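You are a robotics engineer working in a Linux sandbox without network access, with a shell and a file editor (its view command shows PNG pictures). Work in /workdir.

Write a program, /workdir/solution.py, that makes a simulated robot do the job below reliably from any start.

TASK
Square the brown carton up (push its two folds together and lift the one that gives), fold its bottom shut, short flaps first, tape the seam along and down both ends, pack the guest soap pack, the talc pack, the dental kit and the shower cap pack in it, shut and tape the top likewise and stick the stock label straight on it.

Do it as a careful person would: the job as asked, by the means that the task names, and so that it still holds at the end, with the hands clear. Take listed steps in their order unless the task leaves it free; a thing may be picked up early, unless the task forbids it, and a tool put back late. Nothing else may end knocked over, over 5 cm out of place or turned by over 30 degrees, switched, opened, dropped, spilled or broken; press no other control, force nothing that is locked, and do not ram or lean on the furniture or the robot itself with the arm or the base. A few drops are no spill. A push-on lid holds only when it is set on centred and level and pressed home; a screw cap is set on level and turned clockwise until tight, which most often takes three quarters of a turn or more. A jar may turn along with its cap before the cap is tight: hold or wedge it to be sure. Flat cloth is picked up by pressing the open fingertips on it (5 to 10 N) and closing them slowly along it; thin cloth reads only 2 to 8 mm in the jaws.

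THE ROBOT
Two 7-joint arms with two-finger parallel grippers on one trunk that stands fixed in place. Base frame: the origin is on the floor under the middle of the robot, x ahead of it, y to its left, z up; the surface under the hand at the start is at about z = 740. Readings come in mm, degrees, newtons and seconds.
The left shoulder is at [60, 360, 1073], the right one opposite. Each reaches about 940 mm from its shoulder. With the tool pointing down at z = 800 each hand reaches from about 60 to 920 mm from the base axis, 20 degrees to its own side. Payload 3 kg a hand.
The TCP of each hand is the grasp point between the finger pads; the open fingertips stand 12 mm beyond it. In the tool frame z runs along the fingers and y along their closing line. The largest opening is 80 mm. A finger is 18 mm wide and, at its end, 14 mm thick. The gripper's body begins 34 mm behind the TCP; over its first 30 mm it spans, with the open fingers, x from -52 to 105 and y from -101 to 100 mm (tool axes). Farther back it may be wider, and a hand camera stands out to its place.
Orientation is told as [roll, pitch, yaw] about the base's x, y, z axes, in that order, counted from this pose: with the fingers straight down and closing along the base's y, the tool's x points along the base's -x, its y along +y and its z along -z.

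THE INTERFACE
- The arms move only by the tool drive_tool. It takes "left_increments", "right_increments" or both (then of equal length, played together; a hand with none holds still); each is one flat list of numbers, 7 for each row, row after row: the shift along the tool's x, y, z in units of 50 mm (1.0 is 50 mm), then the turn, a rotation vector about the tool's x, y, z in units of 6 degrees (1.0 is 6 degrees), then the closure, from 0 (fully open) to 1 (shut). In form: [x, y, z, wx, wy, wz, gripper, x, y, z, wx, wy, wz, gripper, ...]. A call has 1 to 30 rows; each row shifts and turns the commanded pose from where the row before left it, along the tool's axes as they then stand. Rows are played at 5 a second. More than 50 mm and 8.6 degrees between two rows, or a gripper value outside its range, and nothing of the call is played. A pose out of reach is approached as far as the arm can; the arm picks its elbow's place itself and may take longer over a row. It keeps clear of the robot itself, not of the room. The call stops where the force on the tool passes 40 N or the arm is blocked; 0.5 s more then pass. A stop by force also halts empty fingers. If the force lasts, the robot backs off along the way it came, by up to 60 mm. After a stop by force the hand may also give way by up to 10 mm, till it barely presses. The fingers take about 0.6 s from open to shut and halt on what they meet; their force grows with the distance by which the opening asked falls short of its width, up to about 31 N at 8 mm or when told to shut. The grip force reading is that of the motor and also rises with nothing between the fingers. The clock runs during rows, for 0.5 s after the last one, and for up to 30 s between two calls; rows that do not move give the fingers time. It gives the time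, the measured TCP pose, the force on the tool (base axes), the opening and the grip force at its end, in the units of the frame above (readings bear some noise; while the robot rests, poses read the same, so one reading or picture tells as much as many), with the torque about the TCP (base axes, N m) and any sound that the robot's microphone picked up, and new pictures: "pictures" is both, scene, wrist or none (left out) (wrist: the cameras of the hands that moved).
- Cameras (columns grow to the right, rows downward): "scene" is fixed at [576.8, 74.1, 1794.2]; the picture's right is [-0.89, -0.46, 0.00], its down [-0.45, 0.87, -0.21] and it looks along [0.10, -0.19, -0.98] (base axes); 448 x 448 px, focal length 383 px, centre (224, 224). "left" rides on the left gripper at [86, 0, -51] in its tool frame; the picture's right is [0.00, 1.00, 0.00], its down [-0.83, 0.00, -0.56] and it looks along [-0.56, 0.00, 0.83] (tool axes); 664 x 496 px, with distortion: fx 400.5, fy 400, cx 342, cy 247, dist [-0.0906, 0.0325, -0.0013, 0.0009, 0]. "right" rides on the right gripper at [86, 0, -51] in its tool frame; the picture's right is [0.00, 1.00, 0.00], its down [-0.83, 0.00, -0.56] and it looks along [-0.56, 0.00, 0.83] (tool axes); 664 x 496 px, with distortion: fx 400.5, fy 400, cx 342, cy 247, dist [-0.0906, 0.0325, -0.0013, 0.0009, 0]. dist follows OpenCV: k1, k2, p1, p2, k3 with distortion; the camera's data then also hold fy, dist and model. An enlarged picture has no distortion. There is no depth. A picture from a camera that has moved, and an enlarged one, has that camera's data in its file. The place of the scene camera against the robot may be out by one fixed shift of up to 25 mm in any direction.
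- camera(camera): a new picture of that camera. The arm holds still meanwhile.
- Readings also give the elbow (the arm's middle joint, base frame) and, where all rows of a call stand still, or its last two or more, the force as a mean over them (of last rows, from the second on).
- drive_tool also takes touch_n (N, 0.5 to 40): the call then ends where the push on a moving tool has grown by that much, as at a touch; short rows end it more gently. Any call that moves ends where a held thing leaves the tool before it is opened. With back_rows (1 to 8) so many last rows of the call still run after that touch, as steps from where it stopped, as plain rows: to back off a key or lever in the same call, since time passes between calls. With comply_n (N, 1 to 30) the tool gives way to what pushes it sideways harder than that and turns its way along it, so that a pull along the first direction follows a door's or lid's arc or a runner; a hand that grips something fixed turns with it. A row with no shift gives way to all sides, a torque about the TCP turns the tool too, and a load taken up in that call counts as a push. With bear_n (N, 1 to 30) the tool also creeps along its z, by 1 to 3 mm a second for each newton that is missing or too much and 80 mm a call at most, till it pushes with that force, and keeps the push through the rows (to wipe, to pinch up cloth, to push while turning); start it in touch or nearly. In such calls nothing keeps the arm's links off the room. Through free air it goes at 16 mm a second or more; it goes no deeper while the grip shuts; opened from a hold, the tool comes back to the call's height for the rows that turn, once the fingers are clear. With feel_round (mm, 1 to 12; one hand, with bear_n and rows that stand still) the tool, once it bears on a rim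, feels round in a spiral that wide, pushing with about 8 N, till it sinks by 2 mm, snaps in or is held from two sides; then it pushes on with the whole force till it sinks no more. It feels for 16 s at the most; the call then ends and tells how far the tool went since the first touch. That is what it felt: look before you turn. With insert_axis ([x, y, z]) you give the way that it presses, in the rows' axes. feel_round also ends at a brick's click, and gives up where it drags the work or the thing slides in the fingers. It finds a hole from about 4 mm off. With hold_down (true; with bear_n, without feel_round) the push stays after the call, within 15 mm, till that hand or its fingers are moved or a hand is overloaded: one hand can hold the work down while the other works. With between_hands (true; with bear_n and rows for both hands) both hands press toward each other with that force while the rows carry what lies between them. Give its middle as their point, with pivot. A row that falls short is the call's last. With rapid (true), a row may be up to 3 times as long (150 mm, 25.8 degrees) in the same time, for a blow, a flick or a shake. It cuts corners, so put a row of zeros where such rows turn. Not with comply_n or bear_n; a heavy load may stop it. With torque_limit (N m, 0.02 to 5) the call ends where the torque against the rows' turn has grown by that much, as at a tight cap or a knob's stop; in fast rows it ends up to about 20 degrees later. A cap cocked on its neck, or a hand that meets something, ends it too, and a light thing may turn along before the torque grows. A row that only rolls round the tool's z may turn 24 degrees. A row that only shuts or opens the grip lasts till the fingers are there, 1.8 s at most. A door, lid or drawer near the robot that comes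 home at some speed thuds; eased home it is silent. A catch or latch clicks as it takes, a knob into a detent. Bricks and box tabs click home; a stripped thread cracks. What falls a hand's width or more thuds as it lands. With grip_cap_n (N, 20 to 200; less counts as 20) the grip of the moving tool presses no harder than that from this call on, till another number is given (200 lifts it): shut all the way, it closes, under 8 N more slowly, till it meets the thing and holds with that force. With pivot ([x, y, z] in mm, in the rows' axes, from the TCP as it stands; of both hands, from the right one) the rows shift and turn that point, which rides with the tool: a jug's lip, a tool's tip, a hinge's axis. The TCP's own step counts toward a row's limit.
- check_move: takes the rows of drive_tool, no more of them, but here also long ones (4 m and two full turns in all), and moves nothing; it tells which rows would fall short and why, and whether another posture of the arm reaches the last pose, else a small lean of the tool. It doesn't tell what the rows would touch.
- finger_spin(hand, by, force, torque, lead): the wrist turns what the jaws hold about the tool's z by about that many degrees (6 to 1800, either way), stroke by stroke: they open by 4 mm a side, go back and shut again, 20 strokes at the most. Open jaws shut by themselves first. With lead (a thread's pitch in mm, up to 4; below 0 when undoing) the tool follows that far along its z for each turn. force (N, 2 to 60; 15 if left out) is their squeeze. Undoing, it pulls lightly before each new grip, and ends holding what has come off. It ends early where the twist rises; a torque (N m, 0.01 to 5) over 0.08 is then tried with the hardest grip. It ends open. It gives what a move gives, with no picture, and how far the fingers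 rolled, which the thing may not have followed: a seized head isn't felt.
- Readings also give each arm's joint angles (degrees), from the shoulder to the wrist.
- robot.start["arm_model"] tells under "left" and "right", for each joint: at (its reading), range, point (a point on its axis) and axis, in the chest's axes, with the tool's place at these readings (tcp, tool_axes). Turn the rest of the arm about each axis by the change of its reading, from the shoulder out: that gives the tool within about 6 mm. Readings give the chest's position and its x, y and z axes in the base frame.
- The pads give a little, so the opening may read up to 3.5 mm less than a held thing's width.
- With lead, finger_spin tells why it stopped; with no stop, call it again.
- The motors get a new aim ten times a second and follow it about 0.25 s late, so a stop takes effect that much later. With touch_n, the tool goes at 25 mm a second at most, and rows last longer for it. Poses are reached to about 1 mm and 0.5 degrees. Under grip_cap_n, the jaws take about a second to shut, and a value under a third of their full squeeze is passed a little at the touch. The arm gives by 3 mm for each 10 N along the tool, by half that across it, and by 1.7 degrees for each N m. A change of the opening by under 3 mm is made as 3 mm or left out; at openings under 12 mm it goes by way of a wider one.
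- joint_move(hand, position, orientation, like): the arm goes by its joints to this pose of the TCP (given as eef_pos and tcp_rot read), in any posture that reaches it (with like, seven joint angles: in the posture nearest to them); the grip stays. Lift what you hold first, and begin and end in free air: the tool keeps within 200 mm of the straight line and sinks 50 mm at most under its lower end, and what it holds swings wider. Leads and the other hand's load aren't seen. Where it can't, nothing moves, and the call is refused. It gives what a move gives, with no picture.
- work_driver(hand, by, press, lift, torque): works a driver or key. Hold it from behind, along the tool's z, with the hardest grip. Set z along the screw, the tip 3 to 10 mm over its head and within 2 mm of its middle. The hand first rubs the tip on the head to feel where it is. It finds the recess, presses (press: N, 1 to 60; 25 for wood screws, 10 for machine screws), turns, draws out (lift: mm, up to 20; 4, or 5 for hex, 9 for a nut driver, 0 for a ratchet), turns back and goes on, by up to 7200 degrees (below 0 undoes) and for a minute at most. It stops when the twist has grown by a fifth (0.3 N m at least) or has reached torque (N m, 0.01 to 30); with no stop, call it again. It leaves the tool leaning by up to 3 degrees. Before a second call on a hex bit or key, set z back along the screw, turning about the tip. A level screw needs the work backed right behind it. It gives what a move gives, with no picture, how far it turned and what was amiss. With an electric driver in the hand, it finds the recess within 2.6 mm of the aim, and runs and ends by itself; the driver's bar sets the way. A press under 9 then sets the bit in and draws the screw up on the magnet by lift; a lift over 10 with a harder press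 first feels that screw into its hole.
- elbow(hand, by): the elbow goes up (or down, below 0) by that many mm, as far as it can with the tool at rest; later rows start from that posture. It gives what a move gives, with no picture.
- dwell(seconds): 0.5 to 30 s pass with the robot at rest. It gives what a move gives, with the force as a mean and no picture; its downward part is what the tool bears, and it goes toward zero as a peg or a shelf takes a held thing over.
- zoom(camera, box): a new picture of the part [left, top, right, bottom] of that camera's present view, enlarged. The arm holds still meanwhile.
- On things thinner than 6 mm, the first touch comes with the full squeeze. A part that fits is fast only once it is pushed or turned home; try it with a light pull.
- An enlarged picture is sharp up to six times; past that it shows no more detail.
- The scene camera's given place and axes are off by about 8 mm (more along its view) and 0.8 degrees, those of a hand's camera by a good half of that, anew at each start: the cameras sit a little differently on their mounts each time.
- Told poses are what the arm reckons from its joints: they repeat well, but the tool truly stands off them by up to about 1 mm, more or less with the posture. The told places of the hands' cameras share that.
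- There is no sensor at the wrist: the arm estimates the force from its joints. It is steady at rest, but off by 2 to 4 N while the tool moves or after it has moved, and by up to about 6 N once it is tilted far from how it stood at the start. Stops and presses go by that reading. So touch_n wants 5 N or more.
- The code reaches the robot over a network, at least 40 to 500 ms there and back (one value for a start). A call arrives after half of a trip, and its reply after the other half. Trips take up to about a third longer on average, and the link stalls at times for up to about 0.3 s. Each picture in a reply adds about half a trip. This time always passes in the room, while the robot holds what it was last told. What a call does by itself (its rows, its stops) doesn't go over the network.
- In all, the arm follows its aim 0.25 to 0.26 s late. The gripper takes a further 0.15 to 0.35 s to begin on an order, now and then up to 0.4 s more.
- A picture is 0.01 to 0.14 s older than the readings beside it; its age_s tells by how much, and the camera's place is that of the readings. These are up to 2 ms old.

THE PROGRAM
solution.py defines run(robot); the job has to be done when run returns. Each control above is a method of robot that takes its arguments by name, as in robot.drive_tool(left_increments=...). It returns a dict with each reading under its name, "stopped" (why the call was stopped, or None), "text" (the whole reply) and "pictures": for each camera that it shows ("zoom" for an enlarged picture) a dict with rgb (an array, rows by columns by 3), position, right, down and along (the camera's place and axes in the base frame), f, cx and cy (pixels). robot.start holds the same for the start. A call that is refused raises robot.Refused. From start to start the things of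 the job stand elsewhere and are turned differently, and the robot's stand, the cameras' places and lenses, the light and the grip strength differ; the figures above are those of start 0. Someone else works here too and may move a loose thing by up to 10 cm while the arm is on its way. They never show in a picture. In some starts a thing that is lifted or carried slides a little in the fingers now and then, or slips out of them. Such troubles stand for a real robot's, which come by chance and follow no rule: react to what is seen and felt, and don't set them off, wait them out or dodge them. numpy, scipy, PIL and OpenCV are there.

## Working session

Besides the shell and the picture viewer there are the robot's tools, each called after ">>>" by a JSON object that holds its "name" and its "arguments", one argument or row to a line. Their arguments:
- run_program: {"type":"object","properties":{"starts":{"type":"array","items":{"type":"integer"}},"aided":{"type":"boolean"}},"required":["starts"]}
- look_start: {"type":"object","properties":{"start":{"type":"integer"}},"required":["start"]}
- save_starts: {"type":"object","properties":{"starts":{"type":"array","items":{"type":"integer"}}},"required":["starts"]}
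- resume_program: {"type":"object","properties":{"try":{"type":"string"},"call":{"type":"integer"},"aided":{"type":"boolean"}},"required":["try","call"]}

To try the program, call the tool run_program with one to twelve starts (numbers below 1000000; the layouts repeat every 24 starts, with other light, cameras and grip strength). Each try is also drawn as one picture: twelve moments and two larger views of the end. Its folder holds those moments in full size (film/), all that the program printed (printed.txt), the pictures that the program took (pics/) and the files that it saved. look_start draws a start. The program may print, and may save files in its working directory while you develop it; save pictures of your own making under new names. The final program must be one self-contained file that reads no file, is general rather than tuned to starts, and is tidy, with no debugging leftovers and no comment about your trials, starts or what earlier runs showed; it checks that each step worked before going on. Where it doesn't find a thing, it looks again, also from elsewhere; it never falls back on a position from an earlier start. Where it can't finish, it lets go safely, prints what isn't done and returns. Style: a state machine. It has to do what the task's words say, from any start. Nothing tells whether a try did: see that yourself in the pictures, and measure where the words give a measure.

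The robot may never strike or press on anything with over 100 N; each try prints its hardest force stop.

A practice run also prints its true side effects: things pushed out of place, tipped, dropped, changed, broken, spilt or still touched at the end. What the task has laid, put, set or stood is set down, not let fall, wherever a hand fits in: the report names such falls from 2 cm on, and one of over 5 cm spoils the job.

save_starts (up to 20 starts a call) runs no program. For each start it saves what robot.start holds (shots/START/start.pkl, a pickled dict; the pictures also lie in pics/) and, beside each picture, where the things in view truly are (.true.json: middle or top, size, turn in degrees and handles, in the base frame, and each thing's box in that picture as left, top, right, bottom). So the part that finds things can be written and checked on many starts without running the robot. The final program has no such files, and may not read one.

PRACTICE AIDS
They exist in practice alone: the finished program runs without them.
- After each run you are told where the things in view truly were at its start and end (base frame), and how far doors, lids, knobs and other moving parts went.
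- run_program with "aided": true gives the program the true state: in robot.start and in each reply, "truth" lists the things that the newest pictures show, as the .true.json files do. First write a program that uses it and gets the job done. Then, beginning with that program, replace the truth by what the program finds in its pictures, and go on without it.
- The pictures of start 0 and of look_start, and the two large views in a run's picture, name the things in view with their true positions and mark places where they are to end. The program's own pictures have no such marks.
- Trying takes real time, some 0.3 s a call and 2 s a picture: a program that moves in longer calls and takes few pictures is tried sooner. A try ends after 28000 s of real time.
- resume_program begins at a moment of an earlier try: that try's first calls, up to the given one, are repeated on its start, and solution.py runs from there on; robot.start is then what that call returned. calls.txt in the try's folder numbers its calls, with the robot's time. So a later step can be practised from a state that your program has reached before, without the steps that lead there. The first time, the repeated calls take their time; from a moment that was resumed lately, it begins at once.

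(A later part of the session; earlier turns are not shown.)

```bash
cd /workdir; wc -l src/*.py; cat src/a_geometry.py src/b_view.py src/c_find.py
```

```text
  112 src/a_geometry.py
  143 src/b_view.py
  145 src/c_find.py
  145 src/d_arms.py
  204 src/e_plan.py
  578 src/f_job.py
 1327 total
"""Squares a flat carton, tapes its bottom, packs it, tapes its top and labels it, with two arms."""
import collections
import itertools
import math

import cv2
import numpy as np
from scipy.optimize import least_squares
from scipy.spatial.transform import Rotation

EX, EY, EZ = np.eye(3)
DOWN = np.diag([-1.0, 1.0, -1.0])
HANDS = ("left", "right")
SIDE = {"left": 1, "right": -1}
SHOULDER = {"left": np.array([60.0, 360.0, 1073.0]), "right": np.array([60.0, -360.0, 1073.0])}
TABLE = 740.0


class Trouble(Exception):
    """A step did not work, and trying again has not helped."""


# ---------------------------------------------------------------- geometry

def sin(degrees):
    return np.sin(np.radians(degrees))


def cos(degrees):
    return np.cos(np.radians(degrees))


def wrap(degrees, period=360):
    return (degrees + period / 2) % period - period / 2


def lack(have, need):
    return max(0.0, need - have)


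def listed(thing):
    return thing if isinstance(thing, list) else [thing]


def unit(v):
    return np.asarray(v, float) / np.linalg.norm(v)


def turn(axis, degrees):
    return Rotation.from_rotvec(unit(axis) * math.radians(degrees)).as_matrix()


def axes(z, x):
    """Tool axes with the fingers along z and the camera's side as near to x as may be."""
    z = unit(z)
    x = unit(np.asarray(x, float) - z * np.dot(z, x))
    return np.column_stack([x, np.cross(z, x), z])


def pose(place, rotation=np.eye(3)):
    T = np.eye(4)
    T[:3, :3], T[:3, 3] = rotation, place
    return T


def tip_pose(place, rotation, tip):
    """The pose that brings the point tip of the tool to place."""
    return pose(np.asarray(place, float) - rotation @ tip, rotation)


def inward(hand, lean, camera):
    """Tool axes that lean from the hand's own side toward the middle."""
    return axes([0, -SIDE[hand] * sin(lean), -cos(lean)], camera)


def on_table(x, y, yaw):
    return pose([x, y, TABLE], turn(EZ, yaw))


def yaw_of(T):
    return math.degrees(math.atan2(T[1, 0], T[0, 0]))


def inverse(T):
    return pose(-T[:3, :3].T @ T[:3, 3], T[:3, :3].T)


def apply(T, points):
    return np.asarray(points, float) @ T[:3, :3].T + T[:3, 3]


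def shifted(T, by):
    return pose(T[:3, 3] + by, T[:3, :3])


def raised(T, by):
    return shifted(T, by * EZ)


def gap(A, B):
    """Distance and angle between two poses."""
    return (np.linalg.norm(A[:3, 3] - B[:3, 3]),
            math.degrees(Rotation.from_matrix(A[:3, :3].T @ B[:3, :3]).magnitude()))


def blend(A, B, share):
    twist = Rotation.from_matrix(A[:3, :3].T @ B[:3, :3]).as_rotvec()
    return pose(A[:3, 3] + share * (B[:3, 3] - A[:3, 3]), A[:3, :3] @ Rotation.from_rotvec(twist * share).as_matrix())


def grid(*ranges):
    return np.array(list(itertools.product(*ranges)), float)


# ---------------------------------------------------------------- pictures

CAMERA_AT = np.array([86.0, 0.0, -51.0])
CAMERA_AXES = np.array([EY, unit([-0.83, 0, -0.56]), unit([-0.56, 0, 0.83])])
TONE = np.array([[1, -1, 0], [0, -1, 1], [0, 0.3, 0]], np.float32)
PAD = np.array([[9, 39.6, 10.1], [9, 49.0, 10.0], [9, 48.9, -5.3], [-9, 48.9, -5.0], [-9, 40.8, -4.8]])
PADS_IN_VIEW = np.array([0.0, 38.0, 92.0])


class Edges:
    """The edges of a model, cut into pieces of three points each."""

    def __init__(self, segments, piece=20.0):
        points, ways = [], []
        for a, b in np.asarray(segments, float):
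            count = max(1, round(np.linalg.norm(b - a) / piece))
            shares = (np.arange(3 * count) + 0.5) / (3 * count)
            points += list(a + np.outer(shares, b - a))
            ways += [unit(b - a)] * (3 * count)
        self.points, self.ways = np.array(points), np.array(ways)


class View:
    """A picture of a hand's camera.

    Its tone is red over green, blue over green and brightness, as logarithms, counted from the table's tone.
    """

    def __init__(self, picture, mount=np.eye(4), table=0.0, opening=None):
        told = pose(picture["position"], np.column_stack([picture[k] for k in ("right", "down", "along")]))
        self.pose = told @ mount
        self.place = self.pose[:3, 3]
        self.focus = np.array([picture["f"], picture["fy"]])
        self.centre = np.array([picture["cx"], picture["cy"]]) - 0.5
        self.distortion = picture["dist"]
        light = np.log(cv2.GaussianBlur(picture["rgb"].astype(np.float32), (0, 0), 0.8) + 12)
        self.tone = light @ TONE.T - np.float32(table)
        self.clear = np.ones(light.shape[:2], np.float32)
        self.smooth = {}
        if opening is not None:
            self.hide_fingers(told @ inverse(pose(CAMERA_AT, CAMERA_AXES.T)), opening)

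    def hide_fingers(self, tool, opening):
        for side in (-1, 1):
            corners = [[x, side * (opening / 2 + y), z] for x in (-12, 12)
                       for y, z in ((-2, 14), (16, 14), (-2, -10), (19, -10), (10, -40), (36, -40))]
            self.hide(apply(tool, corners))

    def hide(self, points):
        """Leaves out what lies behind the hull of these points."""
        outline = cv2.convexHull(np.round(self.project(points)).clip(-5000, 5000).astype(np.int32))
        cv2.fillConvexPoly(self.clear, outline, 0.0)

    def project(self, points):
        local = (np.asarray(points, float) - self.place) @ self.pose[:3, :3]
        depth = np.maximum(local[..., 2], 5.0)
        x, y = local[..., 0] / depth, local[..., 1] / depth
        k1, k2, p1, p2, k3 = self.distortion
        r = np.minimum(x * x + y * y, 2.0)
        gain = 1 + r * (k1 + r * (k2 + r * k3))
        return np.stack([x * gain + 2 * p1 * x * y + p2 * (r + 2 * x * x),
                         y * gain + 2 * p2 * x * y + p1 * (r + 2 * y * y)], -1) * self.focus + self.centre

    @staticmethod
    def sample(image, pixels):
        """The image at these pixels (rows by columns by 2); zero outside it."""
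        return cv2.remap(image, pixels.astype(np.float32), None, cv2.INTER_LINEAR)

    def tones(self, points):
        """The tone at these points (rows by columns by 3), and whether they are in view."""
        pixels = self.project(points)
        return self.sample(self.tone, pixels), self.sample(self.clear, pixels) > 0.99

    def steps(self, points, ways, width):
        """For each piece of each of several placed models: the step in tone across it, and whether it is in view."""
        if width not in self.smooth:
            self.smooth[width] = cv2.GaussianBlur(self.tone, (0, 0), width / 2)
        pixels = self.project(points)
        along = self.project(points + ways) - pixels
        across = along[..., ::-1] * (width, -width) / (np.linalg.norm(along, axis=-1, keepdims=True) + 1e-9)
        step = self.sample(self.smooth[width], pixels + across) - self.sample(self.smooth[width], pixels - across)
        seen = np.minimum(self.sample(self.clear, pixels + across), self.sample(self.clear, pixels - across))
        return (step.reshape(len(points), -1, 3, 3).mean(axis=2),
                seen.reshape(len(points), -1, 3).min(axis=2) > 0.99)


def find_mount(pictures):
    """How a hand's camera truly sits against its told place, from the pads of the open fingers in its pictures."""
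    local = dict(position=CAMERA_AT, right=CAMERA_AXES[0], down=CAMERA_AXES[1], along=CAMERA_AXES[2])
    views = [View({**picture, **local}) for picture in pictures]
    mirrored = (PAD * (1, -1, 1))[::-1]
    edges = Edges([pair for pad in (PAD, mirrored) for pair in zip(pad, pad[1:])], piece=6)
    points, ways = (edges.points - CAMERA_AT) @ CAMERA_AXES.T, edges.ways @ CAMERA_AXES.T
    best = np.zeros(4)
    stages = [(14, 24, 21, 0, 7), (3, 6, 9, 0, 4), (1.2, 3, 7, 0.6, 3)] + [(0.4, 1.2, 5, 0.3, 1.5)] * 3
    for reach, depth, count, roll, width in stages:
        span = np.linspace(-1, 1, count)
        tries = best + grid(reach * span, reach * span, depth * span, np.unique(np.linspace(-roll, roll, 5)))
        rolls = Rotation.from_euler("z", tries[:, 3:], degrees=True).as_matrix()
        placed = (points - tries[:, None, :3]) @ rolls @ CAMERA_AXES + CAMERA_AT
        score = sum(np.tanh(6 * view.steps(placed, ways @ rolls @ CAMERA_AXES, width)[0][..., 2]).mean(axis=1)
                    for view in views)
        best = tries[np.argmax(score)]
    return pose(best[:3], turn(EZ, best[3]))


def find_table_tone(views):
    """The tone of the bare table: that of the brighter part of its middle."""
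    strip = grid(range(600, 780, 6), range(-750, 320, 6), [TABLE])[None]
    tones = np.concatenate([tone[seen] for tone, seen in (view.tones(strip) for view in views)])
    low, high = np.percentile(tones[:, 2], (55, 92))
    return np.median(tones[(tones[:, 2] >= low) & (tones[:, 2] <= high)], axis=0)


def find_table_edge(views, start, way, breadth):
    """How far from start, along way, the table begins; or the view begins, if the table's edge is out of it."""
    depths = np.arange(0, 360, 3)
    points = start + depths[:, None, None] * way + np.outer(np.arange(0, breadth, 10), np.cross(EZ, way))
    tones, seen = zip(*(view.tones(points) for view in views))
    light = np.ma.array(np.array(tones)[..., 2], mask=~np.array(seen)).mean(axis=0)
    rise = np.ma.median(light[4:] - light[:-4], axis=1)
    return float(depths[2 + rise.argmax()] if rise.max() > 0.06 else depths[np.argmax(light.count(axis=1) > 0)])


def find_squint(sightings):
    """The turn of a camera about the finger pads that makes its sightings of things from two sides agree.

    A sighting is a pair of a view and the place of the thing in it.
    """
    def turned(angles):
        return tip_pose(PADS_IN_VIEW, Rotation.from_euler("xy", angles, degrees=True).as_matrix(), PADS_IN_VIEW)

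    def place(view, seen_at, angles):
        camera = view.pose @ turned(angles)
        ray = camera[:3, :3] @ apply(inverse(view.pose), seen_at)
        return (camera[:3, 3] + ray * (seen_at[2] - camera[2, 3]) / ray[2])[:2]

    def misses(angles):
        return np.concatenate([place(*one, angles) - place(*other, angles) for one, other in sightings] + [angles])

    return turned(least_squares(misses, np.zeros(2), loss="soft_l1", f_scale=2).x)


# ---------------------------------------------------------------- finding things

COLOURS = {name: np.array(tone) for name, tone in {
    "light": (0, 0, 0.02), "shade": (0, 0, -0.16), "white": (-0.05, 0.16, 0.05), "dark": (0, 0.24, -0.27),
    "card": (0.14, -0.11, -0.14), "orange": (0.32, -0.45, -0.14), "yellow": (0.09, -0.8, 0),
    "green": (-0.58, -0.26, -0.06), "blue": (-0.5, 0.55, -0.13), "pink": (0.3, 0.3, -0.05)}.items()}
PACKS = {"talc pack": ("green", (88, 48, 34)), "guest soap pack": ("yellow", (84, 54, 32)),
         "shower cap pack": ("pink", (70, 50, 28)), "dental kit": ("blue", (125, 36, 28))}


def block(length, width, height):
    return grid((-length / 2, length / 2), (-width / 2, width / 2), (0, height))


def drum(x, y, radius, *heights):
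    return np.array([[x + radius * cos(a), y + radius * sin(a), z] for a in range(0, 360, 20) for z in heights])


# A model is a list of convex parts: the colours along a part's outline, and its corners in the thing's frame.
FLAT_CARTON = [(["card"], np.vstack([grid((-127, 127), [107], (0, 7)), grid((-127, 127), [-257], (4, 11))]))]
HUB = np.array([33.5, 10.0, 0.0])
GUN = [(["blue"], drum(*HUB[:2], 37, 53)), (["orange"], drum(*HUB[:2], 54, 5, 53)),
       (["blue"], grid((-152, -20), (-28, -7), (14, 44)))]
FEEDER = [(["light"], grid((-57, 57), (-38, 38), [75])), (["dark"], grid((-28, 82), (-59, 59), (0, 74)))]


def pack_model(name, size):
    return [([PACKS[name][0], "white"], block(*size))]


def tube_model(angle):
    """The carton on its side, with its short walls raised by this angle."""
    bottom = grid((-127, 127), (-113, 113), [0])
    return FLAT_CARTON if angle < 5 else [(["card"], np.vstack([bottom, bottom + [0, -150 * cos(angle), 7 + 150 * sin(angle)]]))]


def nearest_colour(tones):
    distances = [((tones - tone) ** 2).sum(axis=-1) for tone in COLOURS.values()]
    return np.array(list(COLOURS))[np.argmin(distances, axis=0)]


def patches(views, colour, height, front, area):
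    """The largest patches of a colour on a level plane above the table: for each, the frame of its rectangle."""
    xs, ys = np.arange(front - 30, 1020, 3), np.arange(-900, 520, 3)
    points = grid(xs, [0], [TABLE + height])[:, None] + np.outer(ys, EY)
    found = []
    for view in views:
        tones, seen = view.tones(points)
        mask = np.uint8(seen & (nearest_colour(cv2.blur(tones, (3, 3))) == colour))
        mask = cv2.morphologyEx(mask, cv2.MORPH_OPEN, np.ones((3, 3)))
        mask = cv2.morphologyEx(mask, cv2.MORPH_CLOSE, np.ones((7, 7)))
        for outline in cv2.findContours(mask, cv2.RETR_EXTERNAL, cv2.CHAIN_APPROX_SIMPLE)[0]:
            share = 9 * cv2.contourArea(outline) / area
            corners = cv2.boxPoints(cv2.minAreaRect(outline))[:, ::-1] * 3 + (xs[0], ys[0])
            long_side = max(corners[1] - corners[0], corners[2] - corners[1], key=np.linalg.norm)
            if 0.2 < share < 4:
                yaw = math.degrees(math.atan2(long_side[1], long_side[0]))
                found.append((abs(math.log(share)), on_table(*corners.mean(axis=0), yaw)))
    kept = []
    for _, frame in sorted(found, key=lambda item: item[0]):
        if all(gap(frame, other)[0] > 25 for other in kept):
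            kept.append(frame)
    return kept[:4]


def outline(view, corners, frame, open_top):
    """The edges that bound a convex part in a view; of an open-topped part only those that reach the table."""
    order = cv2.convexHull(view.project(apply(frame, corners)).astype(np.float32), returnPoints=False).ravel()
    segments = zip(corners[order], corners[np.roll(order, -1)])
    return Edges([(a, b) for a, b in segments if not open_top or min(a[2], b[2]) < 1])


def rate(views, model, frame, shifts, size, open_top):
    """How well the model's outlines lie on edges in the views, for several small shifts and turns of its frame."""
    rotations = frame[:3, :3] @ Rotation.from_euler("z", shifts[:, 2:], degrees=True).as_matrix()
    places = frame[:3, 3] + shifts[:, :2] @ frame[:3, :2].T
    total, count = np.zeros(len(shifts)), np.zeros(len(shifts))
    for view in views:
        width = max(1.5, round(0.8 * size * view.focus[0] / np.linalg.norm(view.place - frame[:3, 3])))
        for colours, corners in model:
            edges = outline(view, corners, frame, open_top)
            step, seen = view.steps(edges.points @ rotations.transpose(0, 2, 1) + places[:, None],
                                    edges.ways @ rotations.transpose(0, 2, 1), width)
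            fitting = np.tanh(np.max([-step @ unit(COLOURS[colour]) for colour in colours], axis=0) / 0.1)
            strength = np.tanh(np.linalg.norm(step, axis=-1) / 0.15)
            total += (seen * (fitting + strength) / 2).sum(axis=1)
            count += seen.sum(axis=1)
    return total / (count + 4)


def fit(views, model, guesses, reach=15.0, swing=12.0, open_top=False):
    """The frame near one of the guesses in which the model suits the views best, and its score from 0 to 1."""
    radius = np.linalg.norm(np.vstack([corners for _, corners in model])[:, :2], axis=1).max()
    size, frames, score = min(12.0, reach / 3), guesses, 0.0
    while frames and size > 0.4:
        span, angle = np.arange(-reach, reach + 0.01, size), math.degrees(size / radius)
        shifts = grid(span, span, np.linspace(-swing, swing, 2 * math.ceil(swing / angle) + 1))
        scores = np.array([rate(views, model, frame, shifts, size, open_top) for frame in frames])
        which, best = np.unravel_index(scores.argmax(), scores.shape)
        frames, score = [frames[which] @ pose([*shifts[best, :2], 0], turn(EZ, shifts[best, 2]))], scores.max()
        size, reach, swing = size / 2, size * 1.5, angle * 1.5
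    return (frames[0] if frames else None), score


def find_pack(views, front, name, *known):
    """A pack's frame, its size as it lies, and the score."""
    colour, (length, width, height) = PACKS[name]
    best = None, None, 0.0
    for size in ((length, width, height), (length, height, width), (width, height, length)):
        guesses = patches(views, colour, size[2] * 0.7, front, size[0] * size[1])
        frame, score = fit(views, pack_model(name, size), guesses + list(known), swing=20)
        if score > best[2] + 0.03:
            best = frame, size, score
    return best


def find_flat_carton(views, front, *known):
    guesses = [on_table(*frame[:2, 3], wrap(yaw_of(frame) + 90, 180)) @ pose(75 * EY)
               for frame in patches(views, "card", 8, front, 364 * 254)]
    return fit(views, FLAT_CARTON, guesses + list(known), reach=36)


def find_gun(views, front, *known):
    guesses = [on_table(*frame[:2, 3], yaw) @ pose(-HUB)
               for frame in patches(views, "orange", 45, front, 11000) for yaw in range(0, 360, 30)]
    return fit(views, GUN, guesses + list(known), reach=24, swing=16)


def find_feeder(views, front, *known):
    guesses = [on_table(*frame[:2, 3], yaw) @ pose(-27 * EX)
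               for frame in patches(views, "dark", 55, front, 14000) for yaw in range(-60, 61, 30)]
    return fit(views, FEEDER, guesses + list(known), reach=36, swing=16)


def sightings(views, models):
    """Of the things that both of two views show well: where each view has them."""
    pairs = []
    for model, frame in models:
        middle = np.vstack([corners for _, corners in model]).mean(axis=0)
        fits = [fit([view], model, [frame], 9, 3) for view in views]
        if all(score > 0.5 for _, score in fits):
            pairs.append([(view, apply(seen, middle)) for view, (seen, _) in zip(views, fits)])
    return pairs
```

```bash
cd /workdir; cat src/d_arms.py src/e_plan.py
```

```text
# ---------------------------------------------------------------- arms

def wrist(T, hand):
    """Where the wrist is, seen from the shoulder."""
    return T[:3, 3] - 207 * T[:3, 2] - SHOULDER[hand]


def stretch(T, hand):
    """How far the arm is stretched beyond what is easy for it; at 15 mm it is straight."""
    arm = wrist(T, hand)
    return np.linalg.norm(arm - 88 * unit(arm - T[:3, 2] * (arm @ T[:3, 2]))) - 703


def within_reach(T, hand):
    """This pose, drawn toward the shoulder if it would stretch the arm."""
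    return shifted(T, -unit(wrist(T, hand) * (1, 1, 0)) * lack(3, stretch(T, hand)))


def lean_and_twist(T, hand):
    """The tool's lean from straight down (a rotation vector) and its twist, unwrapped to suit the last joint."""
    lean = np.cross(-EZ, T[:3, 2])
    lean *= math.acos(np.clip(-T[2, 2], -1, 1)) / max(np.linalg.norm(lean), 1e-9)
    twist = yaw_of(Rotation.from_rotvec(-lean).as_matrix() @ T[:3, :3] @ DOWN)
    outward = unit(wrist(T, hand) * (1, 1, 0))
    middle = math.degrees(math.atan2(outward[1], outward[0]) - lean @ outward) - 45 * SIDE[hand]
    return lean, middle + wrap(twist - middle)


def glide(A, B, hand):
    """The way from pose A to pose B, as a function of the share gone."""
    if gap(A, B)[1] < 30:
        return lambda share: blend(A, B, share)
    (lean_a, twist_a), (lean_b, twist_b) = lean_and_twist(A, hand), lean_and_twist(B, hand)
    return lambda share: pose(A[:3, 3] + share * (B[:3, 3] - A[:3, 3]),
                              Rotation.from_rotvec(lean_a + share * (lean_b - lean_a)).as_matrix()
                              @ turn(EZ, twist_a + share * (twist_b - twist_a)) @ DOWN)


class Arms:
    """Moves the two hands through poses of the base frame, and takes their pictures."""

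    def __init__(self, robot):
        self.robot, self.now = robot, robot.start
        self.aim = {hand: self.at(hand) for hand in HANDS}
        self.width = {hand: 80.0 for hand in HANDS}
        self.mount = {hand: np.eye(4) for hand in HANDS}
        self.table_tone = {hand: 0.0 for hand in HANDS}
        self.heard = ""

    def at(self, hand):
        rotation = Rotation.from_euler("xyz", self.now[hand + "_tcp_rot"], degrees=True).as_matrix()
        return pose(self.now[hand + "_eef_pos"], rotation @ DOWN)

    def opening(self, hand):
        return self.now[hand + "_opening"]

    def force(self, hand):
        return np.array(self.now.get(hand + "_mean force", self.now[hand + "_contact_force"]), float)

    def paths(self, goals, step, spin):
        """Cuts the ways through the goals into rows, as many for one hand as for the other."""
        goals = {hand: listed(goal) for hand, goal in goals.items()}
        paths = {hand: [self.aim[hand]] for hand in goals}
        for k in range(max(map(len, goals.values()))):
            ways = {hand: glide(paths[hand][-1], goal[min(k, len(goal) - 1)], hand) for hand, goal in goals.items()}
            parts = np.array([gap(way(i / 6), way((i + 1) / 6)) for way in ways.values() for i in range(6)])
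            count = max(1, math.ceil(6 * (parts / (step, spin)).max() - 1e-6))
            for hand, way in ways.items():
                paths[hand] += [way((i + 1) / count) for i in range(count)]
        return paths

    def rows(self, hand, path):
        rows = []
        for before, after in zip(path, path[1:]):
            step = inverse(before) @ after
            twist = Rotation.from_matrix(step[:3, :3]).as_rotvec(degrees=True)
            rows += [*step[:3, 3] / 50, *twist / 6, 1 - self.width[hand] / 80]
        return [float(number) for number in rows]

    def go(self, goals, step=40.0, spin=8.0, jaws=None, rest=0, **options):
        """Moves each hand to its goal, a pose or a list of poses. Tells whether a touch ended the move."""
        paths = self.paths(goals, step, spin)
        for hand, path in paths.items():
            path += [path[-1]] * rest
            self.width[hand] = self.width[hand] if jaws is None else jaws
        self.heard = ""
        for first in range(0, len(path) - 1, 30):
            parts = {hand: path[first:first + 31] for hand, path in paths.items()}
            rows = {hand + "_increments": self.rows(hand, part) for hand, part in parts.items()}
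            self.now = self.robot.drive_tool(**rows, **options)
            self.heard += str(self.now.get("heard", ""))
            stopped, short = self.now["stopped"], "hand out of reach" in self.now["text"]
            for hand, part in parts.items():
                self.aim[hand] = self.at(hand) if stopped or short else part[-1]
            if short and max(gap(self.at(hand), part[-1])[0] for hand, part in parts.items()) > 12:
                raise Trouble("a hand cannot reach its place")
            if stopped and "as was asked" in stopped:
                return True
            if stopped:
                raise Trouble(stopped)
        return False

    def travel(self, goals, **options):
        """A move that ends in free air, where the hands truly stand at their aims."""
        self.go({hand: [within_reach(T, hand) for T in listed(goal)] for hand, goal in goals.items()}, rest=1, **options)
        for hand in goals:
            self.aim[hand] = self.at(hand)

    def press(self, hand, way, toward, force, stiffness, start, end, idle=None):
        """Follows way(depth) from free air at start till the hand pushes with this force, and tells the depth."""
        self.go({hand: way(start)}, step=5, rest=2)
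        idle, depth = self.force(hand) if idle is None else idle, start
        while (push := (idle - self.force(hand)) @ toward) < force - 1:
            if depth >= end:
                raise Trouble("there is nothing to press on")
            depth = min(end, depth + np.clip((force - push) / stiffness, 1, 5))
            self.go({hand: way(depth)}, step=3, rest=2)
        return depth

    def jaws(self, width, *hands):
        self.go({hand: self.aim[hand] for hand in hands}, jaws=width, rest=2)

    def settle(self, hand, out):
        """With the tool where it is, takes an arm that has drifted into an easy posture, its elbow so far outward."""
        T, joints = self.aim[hand], self.now[hand + "_joint angles"]
        line = unit(wrist(T, hand) * (1, 1, 0))
        outward = SIDE[hand] * np.cross(EZ, line) @ (self.now[hand + "_elbow"] - SHOULDER[hand])
        if abs(outward - out) < 60 and max(abs(joints[2]), abs(joints[4])) < 95 and joints[5] > 15:
            return
        bearing = -SIDE[hand] * math.degrees(math.atan2(line[1], line[0]))
        like = [bearing - 0.4 * out, 15 + 0.2 * out, 0.45 * out, joints[3], 0, 60, bearing + SIDE[hand] * lean_and_twist(T, hand)[1]]
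        angles = Rotation.from_matrix(T[:3, :3] @ DOWN).as_euler("xyz", degrees=True)
        self.now = self.robot.joint_move(hand=hand, position=T[:3, 3].tolist(), orientation=angles.tolist(), like=like)
        self.aim[hand] = self.at(hand)

    def picture(self, hand):
        return self.robot.camera(camera=hand)["pictures"][hand]

    def view(self, hand, picture):
        return View(picture, self.mount[hand], self.table_tone[hand], self.opening(hand))

    def look(self, *hands):
        return [self.view(hand, self.picture(hand)) for hand in hands]


# ---------------------------------------------------------------- planning

ROLLER = np.array([141.0, -50.0, 29.0])
LEG = 47
PACKING_PITCH = 22
HAND_SHAPE = np.vstack([grid((-24, 0, 24), np.linspace(-101, 101, 15), (-36, -90)), grid((-50, 98), (-15, 15), [-45]),
                        grid([112], (-15, 15), [-66]), grid((-44, 44), (-40, 40, 105), (-125, -170))])


def gun_grasp(lean=0.0):
    """The hand on the gun's handle, in the gun's frame."""
    return pose([-32, -17.5, 31], turn(EY, -lean) @ DOWN)


def gun_pose(x, z, pitch):
    """The gun with its roller at x along the seam and z above the table, pitched nose down."""
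    return tip_pose([x, 0, z], turn(EY, pitch) @ turn(EX, 90), ROLLER)


def pitched(pitch):
    return axes([sin(pitch), 0, -cos(pitch)], EX)


def awkwardness(T):
    """A cost for poses that take the left arm near the end of its reach or of its last joint, or fold its wrist."""
    arm = wrist(T, "left")
    reach, backward = np.linalg.norm(arm), -unit(arm[:2]) @ T[:2, 2]
    last_joint = lean_and_twist(T, "left")[1] - math.degrees(math.atan2(arm[1], arm[0]))
    return (3 * lack(last_joint, -175) + 3 * lack(90, last_joint) + lack(-40, stretch(T, "left")) + lack(reach, 430)
            + 0.5 * max(backward, 0) * lack(reach, 680))


def footprint(frame, xs, ys):
    return apply(frame, grid(np.linspace(*xs, 10), np.linspace(*ys, 8), [0]))


def pack_box(frame, size):
    return frame, (-size[0] / 2, size[0] / 2), (-size[1] / 2, size[1] / 2), (-50, size[2])


def pack_footprint(frame, size):
    return footprint(*pack_box(frame, size)[:3])


def room(points, frame, *spans):
    """How far the points keep outside a box in this frame; below zero where they enter it."""
    local = apply(inverse(frame), points)[:, :len(spans)]
    low, high = np.array(spans, float).T
    beyond = np.maximum(low - local, local - high)
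    return (np.linalg.norm(beyond.clip(0), axis=1) + beyond.max(axis=1).clip(max=0)).min()


def distance(points, frame):
    return np.linalg.norm(points[:, :2] - frame[:2, 3], axis=1).min()


def squaring_room(points, place):
    return min(room(points, place, (-130, 130), (-262, 150)), room(points, place, (-45, 75), (0, 262)),
               distance(points, place) - 145)


def working_room(points, place):
    return min(room(points, place, (-35, 35), (-205, 205)), distance(points, place) - 150)


def open_carton_box(place):
    return on_table(*place[:2, 3], 0), (-120, 120), (-152, 152), (-50, 172)


class Table:
    """What lies where on the table, and the places chosen for the work."""

    def __init__(self, front, left_end):
        self.front, self.left_end = front, left_end
        self.gun = self.feeder = self.squaring_place = self.work_place = None
        self.packs = {}
        self.flat_way = []

    def tall_things(self):
        return np.vstack([footprint(self.feeder, (-57, 84), (-60, 60)), footprint(self.gun, (-153, -20), (-28, -7)),
                          footprint(self.gun, (-20, 153), (-62, 64))])

    def choose_places(self, flat):
        """Chooses where to square the carton, and where and how turned to do the rest."""
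        tall = self.tall_things()
        packs = [pack_footprint(*pack) for pack in self.packs.values()]
        label_way = footprint(self.feeder, (-230, -57), (-40, 110))
        spots = grid(np.arange(self.front + 110, self.front + 200, 10), np.arange(-320, 20, 10))

        def way(place):
            return [blend(flat, place, share) for share in np.linspace(0.2, 1, 5)]

        def squaring_cost(place):
            crowding = (lack(room(tall, place, (-127, 127), (-262, 190)), 15)
                        + lack(room(tall, place, (-50, 50), (-340, 0)), 15)
                        + lack(room(tall, place, (-105, 105), (-315, 262)), 10) + lack(distance(tall, place), 155)
                        + lack(min(room(tall, frame, (-127, 127), (-260, 110)) for frame in way(place)), 8))
            return (10 * crowding + 25 * sum(squaring_room(pack, place) < 5 for pack in packs)
                    + 0.5 * lack(place[0, 3], self.front + 135) + 0.5 * lack(place[0, 3], 520)
                    + 3 * lack(800, distance(SHOULDER["left"][None], place))
                    + 0.1 * np.linalg.norm(place[:2, 3] - (600, -170)))

        def work_cost(place):
            crowding = (lack(distance(tall, place), 180) + lack(room(tall, place, (-110, 110), (-230, 230)), 10)
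                        + lack(room(label_way, place, (-114, 114), (-79, 79)), 15))
            straining = (lack(np.linalg.norm(wrist(place @ gun_pose(-135, 179 - LEG, 33) @ gun_grasp(), "right")), 305)
                         + lack(-10, stretch(place @ gun_pose(140, 200, 90) @ gun_grasp(), "right"))
                         + lack(790, distance(SHOULDER["left"][None], place)))
            return (10 * crowding + 3 * straining + 15 * sum(working_room(pack, place) < 5 for pack in packs)
                    + lack(place[0, 3], self.front + 130) + lack(100, gap(place, self.squaring_place)[0])
                    + 1.5 * abs(yaw_of(place)) + 0.3 * lack(place[1, 3], -150))

        self.squaring_place = min((on_table(*spot, 0) for spot in spots), key=squaring_cost)
        self.flat_way = [flat] + way(self.squaring_place)
        self.work_place = min((on_table(*spot, yaw) for spot in spots for yaw in range(-20, 36, 5)), key=work_cost)

    def spare_room(self, points):
        """How far a pack with this footprint keeps out of the way of the work that is still to do."""
        rooms = [room(points, frame, (-127, 127), (-260, 110)) for frame in self.flat_way]
        rooms += [squaring_room(points, self.squaring_place)] if self.flat_way else []
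        return min([working_room(points, self.work_place)] + rooms)

    def obstacles(self, name):
        """Boxes round the feeder's body and all packs but the named one."""
        packs = [pack_box(*pack) for other, pack in self.packs.items() if other != name]
        return packs + [(self.feeder, (-30, 84), (-60, 60), (-50, 76))]

    def hand_room(self, T, opening, name, carton):
        """How far a hand at this pose keeps from the carton's box and from all else but the named pack."""
        fingers = grid((-9, 9), np.outer((-1, 1), (opening / 2, opening / 2 + 15)).ravel(), (12, -10))
        points = apply(T, np.vstack([HAND_SHAPE, fingers]))
        under_label = self.feeder, (-57, 0), (-38, 38), (-50, 76)
        return min(points[:, 2].min() - TABLE, *(room(points, *box) for box in [carton, under_label, *self.obstacles(name)]))

    def grasps(self, name, frame, carton, pitches=(0, PACKING_PITCH, -PACKING_PITCH)):
        """Clear grasps of a pack in this frame, the easiest first: cost, the left hand's pose in the frame, opening."""
        size = self.packs[name][1]
        options = []
        for pitch, flip in itertools.product(pitches, (0, 180)):
            grasp = pose((size[2] - 2) * EZ, turn(EZ, flip) @ pitched(pitch))
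            clear, opening = max((min(10, self.hand_room(frame @ grasp, opening, name, carton)), opening)
                                 for opening in (min(80, size[1] + 24), size[1] + 12))
            if clear > 3 and stretch(frame @ grasp, "left") < 10:
                options.append((8 * lack(clear, 8) + awkwardness(frame @ grasp), grasp, opening))
        return sorted(options, key=lambda option: option[0])

    def packing_cost(self, name, frame):
        """How hard it will be to take a pack from this frame once the carton stands open."""
        grasps = self.grasps(name, frame, open_carton_box(self.work_place), [PACKING_PITCH])
        return grasps[0][0] if grasps else 1000

    def well_placed(self, name):
        frame, size = self.packs[name]
        return self.spare_room(pack_footprint(frame, size)) > 5 and self.packing_cost(name, frame) < 50

    def table_room(self, points):
        return min(points[:, 0].min() - self.front, self.left_end - points[:, 1].max())

    def parking(self, name, carton):
        """A grasp of a pack, its opening, and a free place for the pack from which it is easy to take again."""
        frame, size = self.packs[name]
        grasps = self.grasps(name, frame, carton)
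        if not grasps:
            return None
        others = np.vstack([footprint(*box[:3]) for box in self.obstacles(name)])
        places = []
        for x, y, yaw in grid(self.front + np.arange(35, 400, 20), np.arange(0, self.left_end - 30, 20), range(0, 180, 30)):
            place = on_table(x, y, yaw)
            points = pack_footprint(place, size)
            inside, apart = self.table_room(points), room(others, *pack_box(place, size)[:3])
            if inside > 10 and apart > 10 and self.spare_room(points) > 12:
                strain = min(awkwardness(place @ pose(30 * EZ, turn(EZ, flip) @ pitched(PACKING_PITCH))) for flip in (0, 180))
                places.append((strain + lack(apart, 45) + lack(inside, 25) + 0.05 * gap(place, frame)[0], place))
        places = (place for _, place in sorted(places, key=lambda option: option[0]) if self.packing_cost(name, place) < 25)
        options = []
        for (rank, place), flip, (cost, grasp, opening) in itertools.product(
                enumerate(itertools.islice(places, 25)), (0, 180), grasps):
            place = place @ pose([0, 0, 0], turn(EZ, flip))
            if self.hand_room(place @ grasp, size[1] + 12, name, carton) > 6:
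                strain = awkwardness(place @ grasp) + 0.03 * gap(place, frame)[1]
                options.append((cost + rank + strain, grasp, opening, place))
        return min(options, key=lambda option: option[0])[1:] if options else None

    def sliding(self, name, carton):
        """For a pack that is hemmed in: the left hand's pose in its frame, and the shift that draws it into the open."""
        frame, size = self.packs[name]
        points = pack_footprint(frame, size)
        options = []
        for length, heading in grid(range(20, 141, 20), range(0, 360, 30)):
            shift = length * turn(EZ, heading) @ EX
            grasps = self.grasps(name, shifted(frame, shift), carton)
            if not grasps or self.table_room(points + shift) < 5:
                continue
            swept = np.vstack([points + share * shift for share in (0.25, 0.5, 0.75, 1)])
            crowding = sum(lack(room(swept, *box[:3]), 3) for box in [carton, *self.obstacles(name)])
            for share, yaw, pitch in grid((0, -0.3, 0.3), range(0, 360, 45), (0, -PACKING_PITCH)):
                press = tip_pose([share * size[0], 0, size[2]], turn(EZ, yaw) @ pitched(pitch), [9 * (pitch < 0), 0, 12.5])
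                clear = min(self.hand_room(shifted(frame @ press, part * shift), 4, name, carton) for part in (0, 1))
                if clear > 4 and stretch(frame @ press, "left") < 10:
                    cost = grasps[0][0] + 20 * crowding + 0.5 * length + 60 * abs(share) + 3 * lack(clear, 12)
                    options.append((cost + awkwardness(frame @ press), press, shift))
        return min(options, key=lambda option: option[0])[1:] if options else None
```

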